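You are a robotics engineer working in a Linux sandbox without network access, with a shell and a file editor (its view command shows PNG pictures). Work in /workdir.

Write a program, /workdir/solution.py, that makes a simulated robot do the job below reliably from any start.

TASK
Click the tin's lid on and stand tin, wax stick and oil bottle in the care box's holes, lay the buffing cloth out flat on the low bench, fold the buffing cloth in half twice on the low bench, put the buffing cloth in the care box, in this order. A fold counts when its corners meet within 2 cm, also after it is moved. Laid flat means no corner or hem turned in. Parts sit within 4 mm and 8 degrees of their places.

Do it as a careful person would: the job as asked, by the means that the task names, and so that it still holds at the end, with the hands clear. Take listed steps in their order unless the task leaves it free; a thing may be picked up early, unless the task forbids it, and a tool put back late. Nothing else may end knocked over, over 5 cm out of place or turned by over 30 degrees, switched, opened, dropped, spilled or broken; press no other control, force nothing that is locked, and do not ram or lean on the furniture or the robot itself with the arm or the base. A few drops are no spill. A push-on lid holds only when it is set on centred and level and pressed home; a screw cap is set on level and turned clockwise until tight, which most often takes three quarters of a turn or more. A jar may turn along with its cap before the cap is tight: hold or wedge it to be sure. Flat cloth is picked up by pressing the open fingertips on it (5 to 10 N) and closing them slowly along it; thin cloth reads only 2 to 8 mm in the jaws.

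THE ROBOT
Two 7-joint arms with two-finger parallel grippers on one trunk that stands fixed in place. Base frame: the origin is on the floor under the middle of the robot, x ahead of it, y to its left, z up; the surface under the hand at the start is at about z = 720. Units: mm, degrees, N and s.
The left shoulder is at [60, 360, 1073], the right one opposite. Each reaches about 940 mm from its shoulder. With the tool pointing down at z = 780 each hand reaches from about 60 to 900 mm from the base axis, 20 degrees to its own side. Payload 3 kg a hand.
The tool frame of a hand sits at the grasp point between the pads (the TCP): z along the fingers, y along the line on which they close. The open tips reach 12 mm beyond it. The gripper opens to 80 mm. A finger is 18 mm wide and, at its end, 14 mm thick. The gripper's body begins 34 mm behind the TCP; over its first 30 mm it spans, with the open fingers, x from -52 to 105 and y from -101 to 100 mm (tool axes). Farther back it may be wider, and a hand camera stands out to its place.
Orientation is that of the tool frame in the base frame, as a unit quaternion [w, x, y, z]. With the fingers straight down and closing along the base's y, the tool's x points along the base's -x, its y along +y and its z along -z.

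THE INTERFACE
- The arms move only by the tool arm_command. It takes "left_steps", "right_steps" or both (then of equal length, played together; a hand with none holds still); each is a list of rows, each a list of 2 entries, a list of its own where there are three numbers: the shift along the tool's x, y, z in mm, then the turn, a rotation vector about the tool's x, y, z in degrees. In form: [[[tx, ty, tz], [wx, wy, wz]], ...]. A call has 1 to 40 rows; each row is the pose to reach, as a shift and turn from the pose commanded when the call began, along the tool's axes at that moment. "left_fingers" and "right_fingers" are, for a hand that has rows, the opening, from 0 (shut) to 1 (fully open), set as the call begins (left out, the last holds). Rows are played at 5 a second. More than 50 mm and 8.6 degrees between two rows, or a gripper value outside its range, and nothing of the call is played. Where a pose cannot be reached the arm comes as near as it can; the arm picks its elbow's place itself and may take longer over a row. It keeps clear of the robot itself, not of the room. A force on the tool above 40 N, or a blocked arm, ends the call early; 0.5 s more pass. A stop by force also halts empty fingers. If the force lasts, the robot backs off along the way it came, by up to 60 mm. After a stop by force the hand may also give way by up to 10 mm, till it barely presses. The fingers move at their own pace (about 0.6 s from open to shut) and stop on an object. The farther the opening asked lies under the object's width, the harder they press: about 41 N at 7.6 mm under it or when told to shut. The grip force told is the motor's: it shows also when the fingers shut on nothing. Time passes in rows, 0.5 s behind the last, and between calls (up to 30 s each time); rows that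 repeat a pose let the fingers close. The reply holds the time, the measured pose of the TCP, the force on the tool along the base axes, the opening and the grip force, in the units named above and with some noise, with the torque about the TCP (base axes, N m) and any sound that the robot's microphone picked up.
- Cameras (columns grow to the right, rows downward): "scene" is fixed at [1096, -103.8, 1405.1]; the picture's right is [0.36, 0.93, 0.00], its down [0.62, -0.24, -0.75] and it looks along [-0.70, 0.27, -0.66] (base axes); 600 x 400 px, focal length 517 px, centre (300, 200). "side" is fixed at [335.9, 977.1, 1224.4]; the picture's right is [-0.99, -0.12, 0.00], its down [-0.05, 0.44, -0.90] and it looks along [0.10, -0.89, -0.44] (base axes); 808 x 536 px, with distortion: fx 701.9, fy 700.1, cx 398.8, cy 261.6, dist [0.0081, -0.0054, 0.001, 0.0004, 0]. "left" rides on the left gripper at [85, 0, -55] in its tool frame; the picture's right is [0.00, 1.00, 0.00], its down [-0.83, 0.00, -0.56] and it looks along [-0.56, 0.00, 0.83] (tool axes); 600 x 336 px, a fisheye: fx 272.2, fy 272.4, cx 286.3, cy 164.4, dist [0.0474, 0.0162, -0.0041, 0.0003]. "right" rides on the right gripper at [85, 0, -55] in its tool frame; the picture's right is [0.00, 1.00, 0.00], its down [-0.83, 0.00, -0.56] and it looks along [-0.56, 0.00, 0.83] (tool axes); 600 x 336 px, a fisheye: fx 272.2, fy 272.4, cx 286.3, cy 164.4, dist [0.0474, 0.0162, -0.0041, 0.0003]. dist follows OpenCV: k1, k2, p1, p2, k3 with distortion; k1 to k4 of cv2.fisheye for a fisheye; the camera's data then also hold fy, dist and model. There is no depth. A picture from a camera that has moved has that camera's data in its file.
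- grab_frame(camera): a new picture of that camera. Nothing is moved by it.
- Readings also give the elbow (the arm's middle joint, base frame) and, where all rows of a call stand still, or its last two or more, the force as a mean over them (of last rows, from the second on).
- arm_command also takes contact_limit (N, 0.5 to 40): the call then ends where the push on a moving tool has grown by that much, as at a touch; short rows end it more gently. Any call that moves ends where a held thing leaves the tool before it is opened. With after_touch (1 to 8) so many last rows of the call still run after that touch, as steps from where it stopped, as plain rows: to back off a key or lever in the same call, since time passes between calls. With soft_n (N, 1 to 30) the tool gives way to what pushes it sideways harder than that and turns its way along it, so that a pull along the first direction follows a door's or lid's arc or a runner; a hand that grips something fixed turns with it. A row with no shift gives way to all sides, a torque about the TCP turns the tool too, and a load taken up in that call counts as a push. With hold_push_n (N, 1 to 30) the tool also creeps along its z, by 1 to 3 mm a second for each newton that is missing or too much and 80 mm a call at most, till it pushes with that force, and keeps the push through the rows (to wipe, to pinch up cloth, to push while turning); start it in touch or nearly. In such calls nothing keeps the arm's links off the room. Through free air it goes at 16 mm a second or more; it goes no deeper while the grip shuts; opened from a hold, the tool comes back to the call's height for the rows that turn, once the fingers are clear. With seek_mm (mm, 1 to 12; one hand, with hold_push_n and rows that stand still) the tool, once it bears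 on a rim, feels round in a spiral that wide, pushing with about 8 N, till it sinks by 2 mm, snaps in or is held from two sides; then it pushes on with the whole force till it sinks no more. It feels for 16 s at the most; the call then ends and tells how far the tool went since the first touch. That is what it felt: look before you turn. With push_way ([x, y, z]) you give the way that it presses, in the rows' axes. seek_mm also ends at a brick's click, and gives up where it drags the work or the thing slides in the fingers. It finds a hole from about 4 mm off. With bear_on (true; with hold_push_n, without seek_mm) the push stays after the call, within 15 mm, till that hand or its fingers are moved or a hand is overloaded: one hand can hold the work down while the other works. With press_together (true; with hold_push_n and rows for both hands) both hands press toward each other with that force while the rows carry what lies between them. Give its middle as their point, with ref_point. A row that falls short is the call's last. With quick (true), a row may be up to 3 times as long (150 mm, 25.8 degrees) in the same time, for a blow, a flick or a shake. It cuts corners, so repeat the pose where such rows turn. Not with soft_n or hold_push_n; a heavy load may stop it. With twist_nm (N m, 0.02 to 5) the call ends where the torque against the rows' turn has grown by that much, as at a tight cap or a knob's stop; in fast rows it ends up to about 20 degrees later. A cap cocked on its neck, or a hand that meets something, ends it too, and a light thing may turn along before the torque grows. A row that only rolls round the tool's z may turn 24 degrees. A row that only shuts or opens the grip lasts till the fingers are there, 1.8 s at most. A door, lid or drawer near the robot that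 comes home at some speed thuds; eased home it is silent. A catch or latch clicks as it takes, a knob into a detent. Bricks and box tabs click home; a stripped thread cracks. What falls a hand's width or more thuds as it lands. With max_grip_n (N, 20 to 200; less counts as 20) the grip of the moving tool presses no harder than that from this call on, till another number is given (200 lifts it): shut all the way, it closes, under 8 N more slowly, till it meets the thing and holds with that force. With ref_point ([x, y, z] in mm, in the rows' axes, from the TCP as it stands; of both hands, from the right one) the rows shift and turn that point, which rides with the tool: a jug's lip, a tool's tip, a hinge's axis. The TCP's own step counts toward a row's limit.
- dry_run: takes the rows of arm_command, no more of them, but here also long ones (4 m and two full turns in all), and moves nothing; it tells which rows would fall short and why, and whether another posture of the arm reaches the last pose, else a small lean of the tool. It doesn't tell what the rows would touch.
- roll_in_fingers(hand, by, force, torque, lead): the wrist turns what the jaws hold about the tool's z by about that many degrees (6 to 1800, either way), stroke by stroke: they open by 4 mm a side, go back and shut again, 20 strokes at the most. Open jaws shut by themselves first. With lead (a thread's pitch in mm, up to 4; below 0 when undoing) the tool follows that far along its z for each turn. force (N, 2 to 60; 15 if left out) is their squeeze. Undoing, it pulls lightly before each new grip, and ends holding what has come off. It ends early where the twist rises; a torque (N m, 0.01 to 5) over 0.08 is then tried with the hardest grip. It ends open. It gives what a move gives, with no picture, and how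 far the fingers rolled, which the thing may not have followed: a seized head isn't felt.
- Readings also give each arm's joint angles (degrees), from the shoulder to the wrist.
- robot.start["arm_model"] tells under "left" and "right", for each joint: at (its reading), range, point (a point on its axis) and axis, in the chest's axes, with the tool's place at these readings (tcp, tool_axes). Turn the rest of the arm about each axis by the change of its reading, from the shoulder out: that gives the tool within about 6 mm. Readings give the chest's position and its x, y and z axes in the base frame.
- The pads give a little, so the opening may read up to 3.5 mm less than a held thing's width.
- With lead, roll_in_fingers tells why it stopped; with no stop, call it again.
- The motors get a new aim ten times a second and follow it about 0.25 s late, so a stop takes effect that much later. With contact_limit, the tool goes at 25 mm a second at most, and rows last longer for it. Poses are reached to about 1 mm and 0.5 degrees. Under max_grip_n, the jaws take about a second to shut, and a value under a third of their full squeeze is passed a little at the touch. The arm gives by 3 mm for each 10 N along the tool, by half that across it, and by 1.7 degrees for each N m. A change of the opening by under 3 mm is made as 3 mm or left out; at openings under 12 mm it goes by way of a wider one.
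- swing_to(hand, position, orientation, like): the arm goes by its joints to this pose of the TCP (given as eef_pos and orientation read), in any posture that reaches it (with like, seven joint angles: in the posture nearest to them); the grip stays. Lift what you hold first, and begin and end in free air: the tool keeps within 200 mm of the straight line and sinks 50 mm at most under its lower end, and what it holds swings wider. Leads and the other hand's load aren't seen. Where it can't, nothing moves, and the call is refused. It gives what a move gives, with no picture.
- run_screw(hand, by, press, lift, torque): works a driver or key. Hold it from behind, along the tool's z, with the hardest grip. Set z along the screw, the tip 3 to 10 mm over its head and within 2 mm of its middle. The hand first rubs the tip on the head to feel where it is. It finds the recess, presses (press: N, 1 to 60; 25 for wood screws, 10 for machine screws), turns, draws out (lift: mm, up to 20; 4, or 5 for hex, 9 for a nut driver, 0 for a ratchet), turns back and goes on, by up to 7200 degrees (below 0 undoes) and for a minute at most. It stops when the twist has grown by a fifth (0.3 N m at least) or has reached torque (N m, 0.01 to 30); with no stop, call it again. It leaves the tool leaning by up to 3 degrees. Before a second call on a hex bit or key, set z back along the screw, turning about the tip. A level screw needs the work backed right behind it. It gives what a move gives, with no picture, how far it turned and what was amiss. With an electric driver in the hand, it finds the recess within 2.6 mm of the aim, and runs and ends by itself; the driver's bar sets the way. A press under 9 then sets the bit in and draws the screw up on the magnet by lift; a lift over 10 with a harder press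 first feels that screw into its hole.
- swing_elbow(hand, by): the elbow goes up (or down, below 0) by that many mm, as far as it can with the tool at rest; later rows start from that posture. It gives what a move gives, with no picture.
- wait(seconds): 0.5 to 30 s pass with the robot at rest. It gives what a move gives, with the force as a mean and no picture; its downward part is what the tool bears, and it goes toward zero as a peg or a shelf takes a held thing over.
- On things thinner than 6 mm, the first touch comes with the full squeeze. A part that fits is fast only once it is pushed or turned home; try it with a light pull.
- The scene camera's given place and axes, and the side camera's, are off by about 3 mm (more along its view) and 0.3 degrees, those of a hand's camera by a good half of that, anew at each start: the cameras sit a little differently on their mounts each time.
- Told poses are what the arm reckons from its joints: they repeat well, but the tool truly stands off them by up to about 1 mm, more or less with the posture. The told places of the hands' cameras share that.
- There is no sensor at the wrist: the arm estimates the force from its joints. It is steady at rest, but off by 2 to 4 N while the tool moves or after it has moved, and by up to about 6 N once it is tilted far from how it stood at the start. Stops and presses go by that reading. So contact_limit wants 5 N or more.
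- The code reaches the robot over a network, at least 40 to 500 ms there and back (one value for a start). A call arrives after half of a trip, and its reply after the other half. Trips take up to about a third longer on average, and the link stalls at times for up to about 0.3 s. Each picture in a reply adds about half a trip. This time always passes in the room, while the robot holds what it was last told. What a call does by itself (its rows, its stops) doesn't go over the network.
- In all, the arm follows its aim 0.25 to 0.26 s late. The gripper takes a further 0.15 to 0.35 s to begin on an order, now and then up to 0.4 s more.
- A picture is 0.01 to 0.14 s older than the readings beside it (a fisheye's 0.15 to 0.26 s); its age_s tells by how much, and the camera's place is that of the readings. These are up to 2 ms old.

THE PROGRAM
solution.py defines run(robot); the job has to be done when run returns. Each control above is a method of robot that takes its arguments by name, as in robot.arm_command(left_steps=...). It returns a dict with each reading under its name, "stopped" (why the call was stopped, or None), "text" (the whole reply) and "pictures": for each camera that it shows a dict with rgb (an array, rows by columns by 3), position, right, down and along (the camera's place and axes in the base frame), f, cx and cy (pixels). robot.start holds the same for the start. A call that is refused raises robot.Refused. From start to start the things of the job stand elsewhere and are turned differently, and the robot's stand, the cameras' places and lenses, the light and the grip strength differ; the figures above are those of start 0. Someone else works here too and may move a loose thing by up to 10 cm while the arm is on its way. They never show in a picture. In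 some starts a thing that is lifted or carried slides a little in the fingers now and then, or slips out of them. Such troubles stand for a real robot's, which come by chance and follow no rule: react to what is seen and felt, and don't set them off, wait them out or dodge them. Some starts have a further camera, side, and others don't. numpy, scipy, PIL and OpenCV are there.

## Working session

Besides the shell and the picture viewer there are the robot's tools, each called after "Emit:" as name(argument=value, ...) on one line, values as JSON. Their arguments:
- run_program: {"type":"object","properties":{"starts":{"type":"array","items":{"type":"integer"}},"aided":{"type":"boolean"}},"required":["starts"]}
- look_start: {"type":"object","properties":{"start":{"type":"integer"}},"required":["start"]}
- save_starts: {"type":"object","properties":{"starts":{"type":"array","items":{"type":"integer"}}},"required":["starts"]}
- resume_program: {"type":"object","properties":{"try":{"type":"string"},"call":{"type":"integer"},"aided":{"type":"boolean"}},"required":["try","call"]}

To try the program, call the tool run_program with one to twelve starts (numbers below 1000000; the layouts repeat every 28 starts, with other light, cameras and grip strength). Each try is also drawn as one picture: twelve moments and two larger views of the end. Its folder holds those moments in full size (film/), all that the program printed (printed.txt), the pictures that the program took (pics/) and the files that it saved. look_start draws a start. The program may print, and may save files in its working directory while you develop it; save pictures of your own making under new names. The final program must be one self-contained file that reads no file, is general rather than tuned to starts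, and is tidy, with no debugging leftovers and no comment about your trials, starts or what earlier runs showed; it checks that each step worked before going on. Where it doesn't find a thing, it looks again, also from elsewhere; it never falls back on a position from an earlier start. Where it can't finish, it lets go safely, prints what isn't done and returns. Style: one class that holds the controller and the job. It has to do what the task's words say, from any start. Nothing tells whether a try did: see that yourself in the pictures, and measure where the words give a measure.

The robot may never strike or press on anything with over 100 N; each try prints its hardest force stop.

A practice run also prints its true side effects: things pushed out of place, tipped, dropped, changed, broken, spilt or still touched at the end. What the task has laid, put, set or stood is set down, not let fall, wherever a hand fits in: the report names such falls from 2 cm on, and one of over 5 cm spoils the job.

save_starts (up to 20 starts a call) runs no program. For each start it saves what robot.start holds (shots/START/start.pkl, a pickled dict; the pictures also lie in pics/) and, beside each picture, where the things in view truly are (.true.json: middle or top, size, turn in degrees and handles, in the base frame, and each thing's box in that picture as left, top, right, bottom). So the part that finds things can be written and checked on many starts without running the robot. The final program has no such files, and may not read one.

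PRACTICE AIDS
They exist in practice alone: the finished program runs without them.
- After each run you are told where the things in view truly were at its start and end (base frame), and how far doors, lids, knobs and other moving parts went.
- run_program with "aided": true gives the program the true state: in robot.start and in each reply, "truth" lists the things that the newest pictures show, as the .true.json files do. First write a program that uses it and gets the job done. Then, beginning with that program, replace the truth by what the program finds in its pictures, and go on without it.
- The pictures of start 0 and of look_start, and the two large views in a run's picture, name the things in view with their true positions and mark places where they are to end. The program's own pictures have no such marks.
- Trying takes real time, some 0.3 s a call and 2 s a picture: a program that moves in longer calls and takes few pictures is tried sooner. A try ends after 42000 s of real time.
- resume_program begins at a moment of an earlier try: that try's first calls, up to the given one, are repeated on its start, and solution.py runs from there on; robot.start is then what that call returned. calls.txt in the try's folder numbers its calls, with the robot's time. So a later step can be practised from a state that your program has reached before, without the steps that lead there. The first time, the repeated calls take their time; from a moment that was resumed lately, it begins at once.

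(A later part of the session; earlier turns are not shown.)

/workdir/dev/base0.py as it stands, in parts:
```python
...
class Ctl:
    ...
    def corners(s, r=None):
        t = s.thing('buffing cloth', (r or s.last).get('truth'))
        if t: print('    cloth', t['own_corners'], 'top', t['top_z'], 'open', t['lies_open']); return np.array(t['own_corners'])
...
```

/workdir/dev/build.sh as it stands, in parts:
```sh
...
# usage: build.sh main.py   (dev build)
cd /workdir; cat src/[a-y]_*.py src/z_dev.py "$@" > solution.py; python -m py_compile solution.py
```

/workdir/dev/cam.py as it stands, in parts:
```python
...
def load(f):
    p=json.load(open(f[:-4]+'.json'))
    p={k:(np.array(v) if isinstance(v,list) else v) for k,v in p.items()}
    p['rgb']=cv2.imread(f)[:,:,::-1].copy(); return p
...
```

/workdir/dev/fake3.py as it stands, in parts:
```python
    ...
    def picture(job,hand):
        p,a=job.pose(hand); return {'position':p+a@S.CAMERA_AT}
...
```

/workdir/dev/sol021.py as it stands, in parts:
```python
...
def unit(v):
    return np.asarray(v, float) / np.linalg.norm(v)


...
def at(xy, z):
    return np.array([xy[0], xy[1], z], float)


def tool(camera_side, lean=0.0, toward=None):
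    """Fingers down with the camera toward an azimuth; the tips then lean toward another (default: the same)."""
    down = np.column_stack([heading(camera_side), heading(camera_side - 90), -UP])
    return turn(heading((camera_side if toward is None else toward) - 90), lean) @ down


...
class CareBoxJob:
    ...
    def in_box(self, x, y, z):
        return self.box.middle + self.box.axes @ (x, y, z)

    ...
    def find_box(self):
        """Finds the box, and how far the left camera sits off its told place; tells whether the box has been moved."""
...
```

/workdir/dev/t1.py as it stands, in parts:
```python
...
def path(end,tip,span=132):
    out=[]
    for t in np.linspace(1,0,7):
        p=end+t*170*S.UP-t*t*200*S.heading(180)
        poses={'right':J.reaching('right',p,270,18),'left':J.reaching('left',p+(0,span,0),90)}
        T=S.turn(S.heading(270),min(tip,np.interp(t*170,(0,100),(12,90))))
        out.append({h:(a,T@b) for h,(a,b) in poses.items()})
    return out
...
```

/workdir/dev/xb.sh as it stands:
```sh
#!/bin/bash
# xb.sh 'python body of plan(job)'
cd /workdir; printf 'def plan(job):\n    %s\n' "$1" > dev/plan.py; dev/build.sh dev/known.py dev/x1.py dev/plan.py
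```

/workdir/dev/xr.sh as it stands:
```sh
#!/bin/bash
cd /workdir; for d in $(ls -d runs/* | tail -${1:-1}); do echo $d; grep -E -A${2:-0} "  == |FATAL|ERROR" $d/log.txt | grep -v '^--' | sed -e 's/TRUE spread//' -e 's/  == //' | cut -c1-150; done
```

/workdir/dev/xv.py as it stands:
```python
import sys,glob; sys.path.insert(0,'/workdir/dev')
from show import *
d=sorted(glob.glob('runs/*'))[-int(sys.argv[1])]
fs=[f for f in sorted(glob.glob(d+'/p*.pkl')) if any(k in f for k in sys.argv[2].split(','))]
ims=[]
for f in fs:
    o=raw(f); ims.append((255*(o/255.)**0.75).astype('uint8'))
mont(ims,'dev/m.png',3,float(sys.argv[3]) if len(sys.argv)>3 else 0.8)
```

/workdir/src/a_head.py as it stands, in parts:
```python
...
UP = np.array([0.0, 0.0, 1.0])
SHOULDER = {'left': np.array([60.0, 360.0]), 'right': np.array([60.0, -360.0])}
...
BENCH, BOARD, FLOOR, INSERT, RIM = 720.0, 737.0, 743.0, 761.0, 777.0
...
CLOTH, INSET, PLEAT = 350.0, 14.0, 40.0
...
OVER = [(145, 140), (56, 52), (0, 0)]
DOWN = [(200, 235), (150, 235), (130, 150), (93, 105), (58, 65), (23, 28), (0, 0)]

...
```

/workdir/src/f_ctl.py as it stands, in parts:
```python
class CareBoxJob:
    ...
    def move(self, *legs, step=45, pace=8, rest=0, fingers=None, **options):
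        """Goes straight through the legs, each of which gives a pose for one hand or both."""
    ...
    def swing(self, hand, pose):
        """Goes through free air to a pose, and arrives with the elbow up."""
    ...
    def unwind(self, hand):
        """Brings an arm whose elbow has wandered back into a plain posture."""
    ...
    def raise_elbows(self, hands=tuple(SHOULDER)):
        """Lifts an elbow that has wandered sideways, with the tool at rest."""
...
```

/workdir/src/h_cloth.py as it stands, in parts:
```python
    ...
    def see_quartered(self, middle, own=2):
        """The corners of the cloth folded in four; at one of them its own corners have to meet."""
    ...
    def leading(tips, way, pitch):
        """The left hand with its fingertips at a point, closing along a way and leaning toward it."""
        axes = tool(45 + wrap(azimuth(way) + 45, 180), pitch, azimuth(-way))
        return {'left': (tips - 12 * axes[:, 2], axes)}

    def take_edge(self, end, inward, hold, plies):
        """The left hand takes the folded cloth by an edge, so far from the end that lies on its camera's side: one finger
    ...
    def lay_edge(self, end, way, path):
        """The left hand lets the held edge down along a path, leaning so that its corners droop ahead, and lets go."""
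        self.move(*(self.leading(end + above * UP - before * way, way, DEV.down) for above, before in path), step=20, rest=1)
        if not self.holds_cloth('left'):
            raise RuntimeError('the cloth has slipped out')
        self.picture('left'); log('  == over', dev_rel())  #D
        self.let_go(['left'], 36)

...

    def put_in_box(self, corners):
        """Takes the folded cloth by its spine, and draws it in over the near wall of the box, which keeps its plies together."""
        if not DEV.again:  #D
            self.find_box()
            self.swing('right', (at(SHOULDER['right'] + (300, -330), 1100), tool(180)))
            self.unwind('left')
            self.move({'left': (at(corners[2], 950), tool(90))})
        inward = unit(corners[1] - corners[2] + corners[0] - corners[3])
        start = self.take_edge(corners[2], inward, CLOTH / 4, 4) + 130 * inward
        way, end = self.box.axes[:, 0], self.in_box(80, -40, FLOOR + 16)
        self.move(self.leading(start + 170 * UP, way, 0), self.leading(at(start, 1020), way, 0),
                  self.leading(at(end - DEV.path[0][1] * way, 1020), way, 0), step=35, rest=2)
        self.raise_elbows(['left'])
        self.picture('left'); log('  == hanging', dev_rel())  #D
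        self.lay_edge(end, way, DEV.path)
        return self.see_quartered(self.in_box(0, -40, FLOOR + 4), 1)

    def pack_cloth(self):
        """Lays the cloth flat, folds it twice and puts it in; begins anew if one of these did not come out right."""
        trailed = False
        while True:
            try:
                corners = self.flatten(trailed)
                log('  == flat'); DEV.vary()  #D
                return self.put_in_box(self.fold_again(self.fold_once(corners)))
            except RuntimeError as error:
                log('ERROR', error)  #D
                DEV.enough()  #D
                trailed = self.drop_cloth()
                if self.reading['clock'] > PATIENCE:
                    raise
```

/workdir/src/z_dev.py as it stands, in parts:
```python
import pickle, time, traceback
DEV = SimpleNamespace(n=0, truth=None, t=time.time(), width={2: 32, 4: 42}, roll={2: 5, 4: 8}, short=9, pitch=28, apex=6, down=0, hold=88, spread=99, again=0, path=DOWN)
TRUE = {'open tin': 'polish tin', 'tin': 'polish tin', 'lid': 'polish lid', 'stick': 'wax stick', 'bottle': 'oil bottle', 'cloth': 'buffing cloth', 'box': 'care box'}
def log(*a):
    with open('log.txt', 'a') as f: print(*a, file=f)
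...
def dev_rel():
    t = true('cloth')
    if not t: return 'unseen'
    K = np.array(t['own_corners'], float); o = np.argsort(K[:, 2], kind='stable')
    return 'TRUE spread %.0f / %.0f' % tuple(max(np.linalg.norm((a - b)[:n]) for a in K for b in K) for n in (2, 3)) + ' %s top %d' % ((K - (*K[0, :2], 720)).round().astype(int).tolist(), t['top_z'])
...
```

View /workdir/dev/m.png

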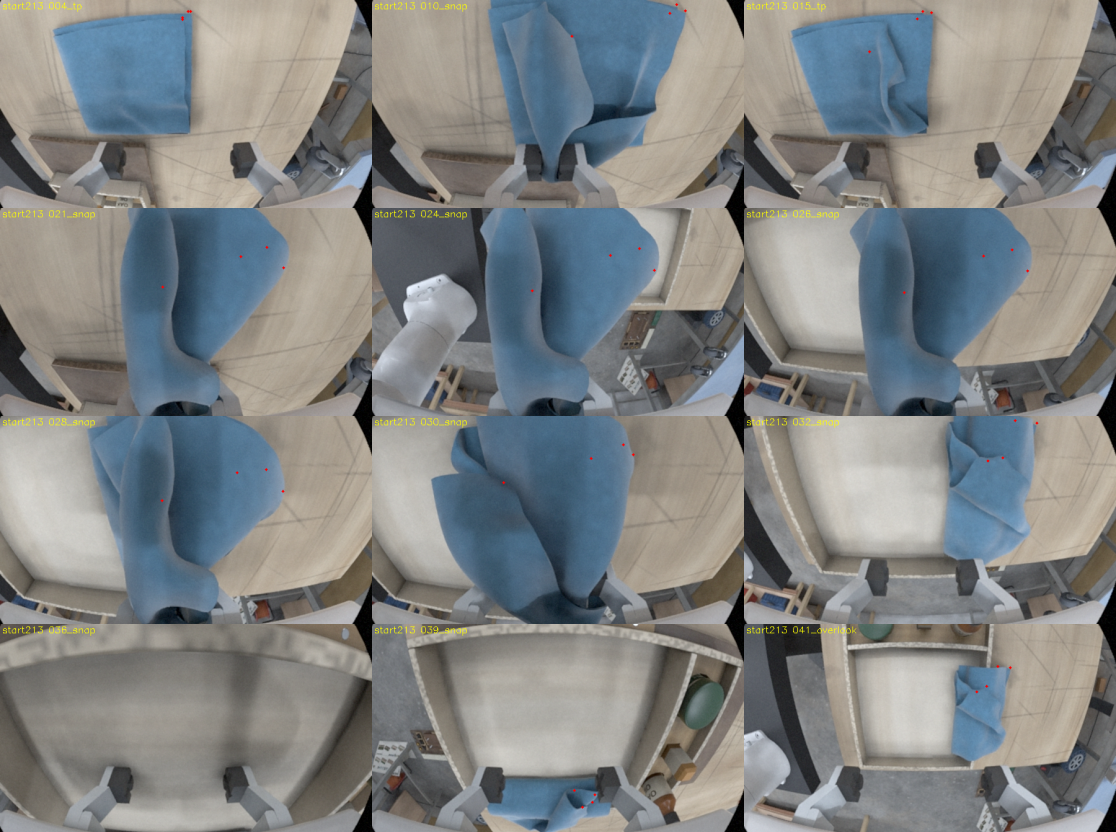

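```bash
cd /workdir
python - <<'E'
p='src/h_cloth.py'; s=open(p).read()
a=s.index("    def put_in_box("); b=s.index("    def pack_cloth(")
s=s[:a]+'''    def put_in_box(self, corners):
        """Takes the folded cloth by its first crease, and draws it in over the near wall of the box, which keeps it flat."""
        if not DEV.again:  #D
            self.find_box()
        self.swing('right', (at(SHOULDER['right'] + (300, -330), 1100), tool(180)))
        self.unwind('left')
        inward = unit(corners[1] - corners[0] + corners[2] - corners[3])
        self.move({'left': (at(corners[3], 900), tool(30))})
        start = self.take_edge(corners[3], inward, CLOTH / 4, 4) + 130 * inward
        way, end = self.box.axes[:, 0], self.in_box(DEV.xe, -40, FLOOR + 14)
        self.move(self.leading(start + 170 * UP, inward, 0), self.leading(at(start, 1020), inward, 0),
                  self.leading(at(end - DEV.path[0][1] * way, 1020), way, 0), step=35, rest=2)
        self.raise_elbows(['left'])
        self.picture('left'); log('  == hanging', dev_rel())  #D
        self.lay_edge(end, way, DEV.path)
        return self.see_quartered(self.in_box(0, -40, FLOOR + 4), 1)

'''+s[b:]
open(p,'w').write(s)
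p='src/a_head.py'; s=open(p).read()
s=s.replace("DOWN = [(200, 235), (150, 235), (130, 150), (93, 105), (58, 65), (23, 28), (0, 0)]","DOWN = [(190, 215), (140, 215), (122, 140), (88, 98), (55, 60), (22, 25), (0, 0)]")
open(p,'w').write(s)
p='src/z_dev.py'; s=open(p).read()
s=s.replace("width={2: 32, 4: 42}, roll={2: 5, 4: 8}","width={2: 32, 4: 48}, roll={2: 5, 4: 3}, xe=64")
open(p,'w').write(s)
E
dev/xb.sh 'DEV.again = 1; DEV.pinch = lambda job, poses, width, plies: xpinch(job, poses, width, 10); job.put_in_box(packet_view(job))'
```

```text
(no output)
```

Emit:
resume_program(try="039_start213", call=222, aided=true)

```text
start 213: the program ran to its end; ended at 407 s after 25 calls; force stops 0; side effects: none; picture: runs/046_start213/film.png
truly, at the start (base frame, mm): polish tin middle [407.0, 68.0, 754.0], turned -90.0 degrees; wax stick middle [545.0, 38.0, 768.0], turned -82.0 degrees; oil bottle middle [600.0, 38.0, 783.0], turned -90.0 degrees; polish lid middle [488.0, 38.0, 743.0], turned -90.0 degrees; buffing cloth middle [485.0, 270.0, 738.0], its own corners [[451.0, 365.0, 721.0], [489.0, 250.0, 721.0], [615.0, 134.0, 721.0], [400.0, 308.0, 721.0]], 27% lying open; low bench top [633.0, 240.0, 720.0], turned -90.0 degrees; care box top [500.0, -219.0, 743.0], turned -90.0 degrees; care box middle [500.0, -180.0, 757.0], turned -90.0 degrees; care kit board middle [500.0, -130.0, 735.0], turned -90.0 degrees; folded orange t-shirt middle [520.0, 711.0, 749.0], turned -89.0 degrees; folded orange t-shirt middle [526.0, 703.0, 729.0], turned -91.0 degrees
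truly, at the end (base frame, mm): polish tin middle [434.0, -64.0, 760.0], turned 159.0 degrees; wax stick middle [510.0, -64.0, 774.0], turned -90.0 degrees; oil bottle middle [572.0, -64.0, 789.0], turned -90.0 degrees; polish lid middle [434.0, -64.0, 775.0], turned -106.0 degrees; buffing cloth middle [504.0, -218.0, 750.0], its own corners [[421.0, -125.0, 746.0], [435.0, -132.0, 748.0], [406.0, -192.0, 746.0], [423.0, -128.0, 744.0]], 25% lying open; low bench top [633.0, 240.0, 720.0], turned -90.0 degrees; care box top [500.0, -220.0, 743.0], turned -90.0 degrees; care box middle [500.0, -181.0, 757.0], turned -90.0 degrees; care kit board middle [500.0, -130.0, 735.0], turned -90.0 degrees
truly, parts that move: first castor wheel turns from 0 (shut) to 360 (open) degrees: -0 at the start, -0 to -0 on the way, -0 at the end; first castor fork turns from 0 (shut) to 360 (open) degrees: 0 at the start, 0 to 0 on the way, 0 at the end
```

```bash
cd /workdir; dev/xr.sh; grep -E "hold_p" $(ls -d runs/* | tail -1)/log.txt | sed -e 's/ J \[.*//' | cut -c1-130 | head -6; python dev/xv.py 1 take_e,fold_again,lay_e,overlook,put_in,snap 0.62
```

```text
runs/046_start213
grip 4 5.8  15 / 15 [[0, 0, 5], [-11, -10, 7], [-9, -10, 1], [-3, 0, 4]] top 806
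hanging  36 / 49 [[0, 0, 140], [-20, -1, 162], [10, -21, 129], [8, -1, 134]] top 1049
over  68 / 68 [[0, 0, 26], [14, -7, 28], [-16, -66, 26], [1, -3, 25]] top 786
folded 175.0 [178. 173. 152. 178.] stray 12  69 / 69 [[0, 0, 26], [14, -7, 28], [-15, -67, 26], [2, -3, 24]] top 782
spread 1.4
  #10 l t=378.8 rt=43 n=6 hold_p at [617. 138. 734.] err [-0.3 -0.1 -7.7] 0.1 F [-2.  0. 10.] op 47.9
  #11 l t=384.6 rt=83 n=2 hold_p at [618. 139. 735.] err [1.1 1.  0.7] 0.2 F [-0.  1. 10.] op 6.1
```

View /workdir/dev/m.png

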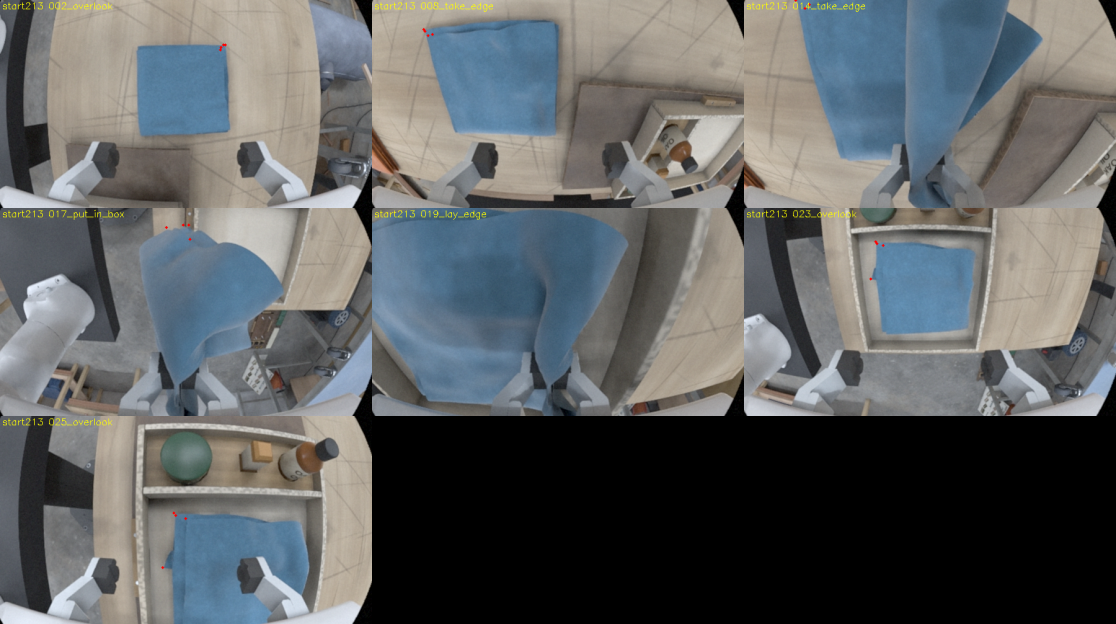

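```bash
cd /workdir; grep -E "picture left (put_in|lay_e|take_e)" -A1 runs/046*/log.txt | grep cloth; grep -E " l t=" runs/046*/log.txt | sed -e 's/ err.*//' | tail -9; ls runs/046*/film; python - <<'E'
import pickle,glob
for r in ('046','043','037'):
  for f in sorted(glob.glob('/workdir/runs/%s*/p*.pkl'%r)):
    d=pickle.load(open(f,'rb'))
    if 'last' in d and d['last']['left_eef_pos'][2]>1015 and d['last']['left_opening']<12:
        print(r,d['last']['left_eef_pos'],[ (t['corners'],t['own_corners']) for t in d['truth'] if 'cloth' in t['name']])
E
```

```text
     cloth [[708, 298, 725], [699, 291, 727], [699, 288, 721], [705, 298, 723]] top 739.0 open 0.26
     cloth [[709, 287, 725], [698, 277, 727], [700, 277, 721], [706, 287, 724]] top 806.0 open 0.18
     cloth [[359, -163, 860], [339, -164, 882], [369, -184, 849], [367, -164, 854]] top 1049.0 open 0.08
     cloth [[422, -125, 746], [436, -132, 748], [406, -191, 746], [423, -128, 745]] top 786.0 open 0.23
  #12 l t=385.6 rt=91 n=2  at [617. 138. 748.]
  #13 l t=387.2 rt=102 n=5  at [615. 189. 790.]
  #15 l t=393.5 rt=155 n=27  at [ 351. -222. 1032.]
  #16 l t=394.6 rt=164 n=1 elbow at [ 351. -222. 1032.]
  #18 l t=400.0 rt=231 n=23  at [ 563. -219.  768.]
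  #20 l t=401.5 rt=251 n=2  at [ 563. -219.  768.]
  #21 l t=403.0 rt=264 n=4  at [ 564. -219.  839.]
  #22 l t=404.8 rt=269 n=6  at [ 501. -187.  976.]
  #24 l t=406.8 rt=275 n=6  at [ 424. -168.  854.]
00_361s.png
01_361s.png
02_385s.png
03_385s.png
04_385s.png
05_385s.png
06_405s.png
07_405s.png
08_405s.png
09_405s.png
10_407s.png
11_407s.png
046 [350.9, -221.9, 1032.1] [([[362.0, -294.0, 1045.0], [389.0, -159.0, 1027.0], [314.0, -176.0, 888.0], [313.0, -291.0, 881.0]], [[359.0, -163.0, 860.0], [339.0, -164.0, 882.0], [369.0, -184.0, 849.0], [367.0, -164.0, 854.0]])]
043 [348.9, -220.2, 1032.6] [([[409.0, -158.0, 798.0], [353.0, -141.0, 866.0], [309.0, -313.0, 883.0], [365.0, -297.0, 967.0]], [[408.0, -201.0, 1019.0], [399.0, -194.0, 1016.0], [355.0, -150.0, 808.0], [388.0, -226.0, 992.0]])]
037 [563.5, -221.8, 1028.6] [([[626.0, -226.0, 880.0], [569.0, -144.0, 891.0], [512.0, -249.0, 997.0], [553.0, -303.0, 1013.0]], [[576.0, -258.0, 844.0], [573.0, -265.0, 865.0], [565.0, -257.0, 842.0], [570.0, -262.0, 841.0]])]
```

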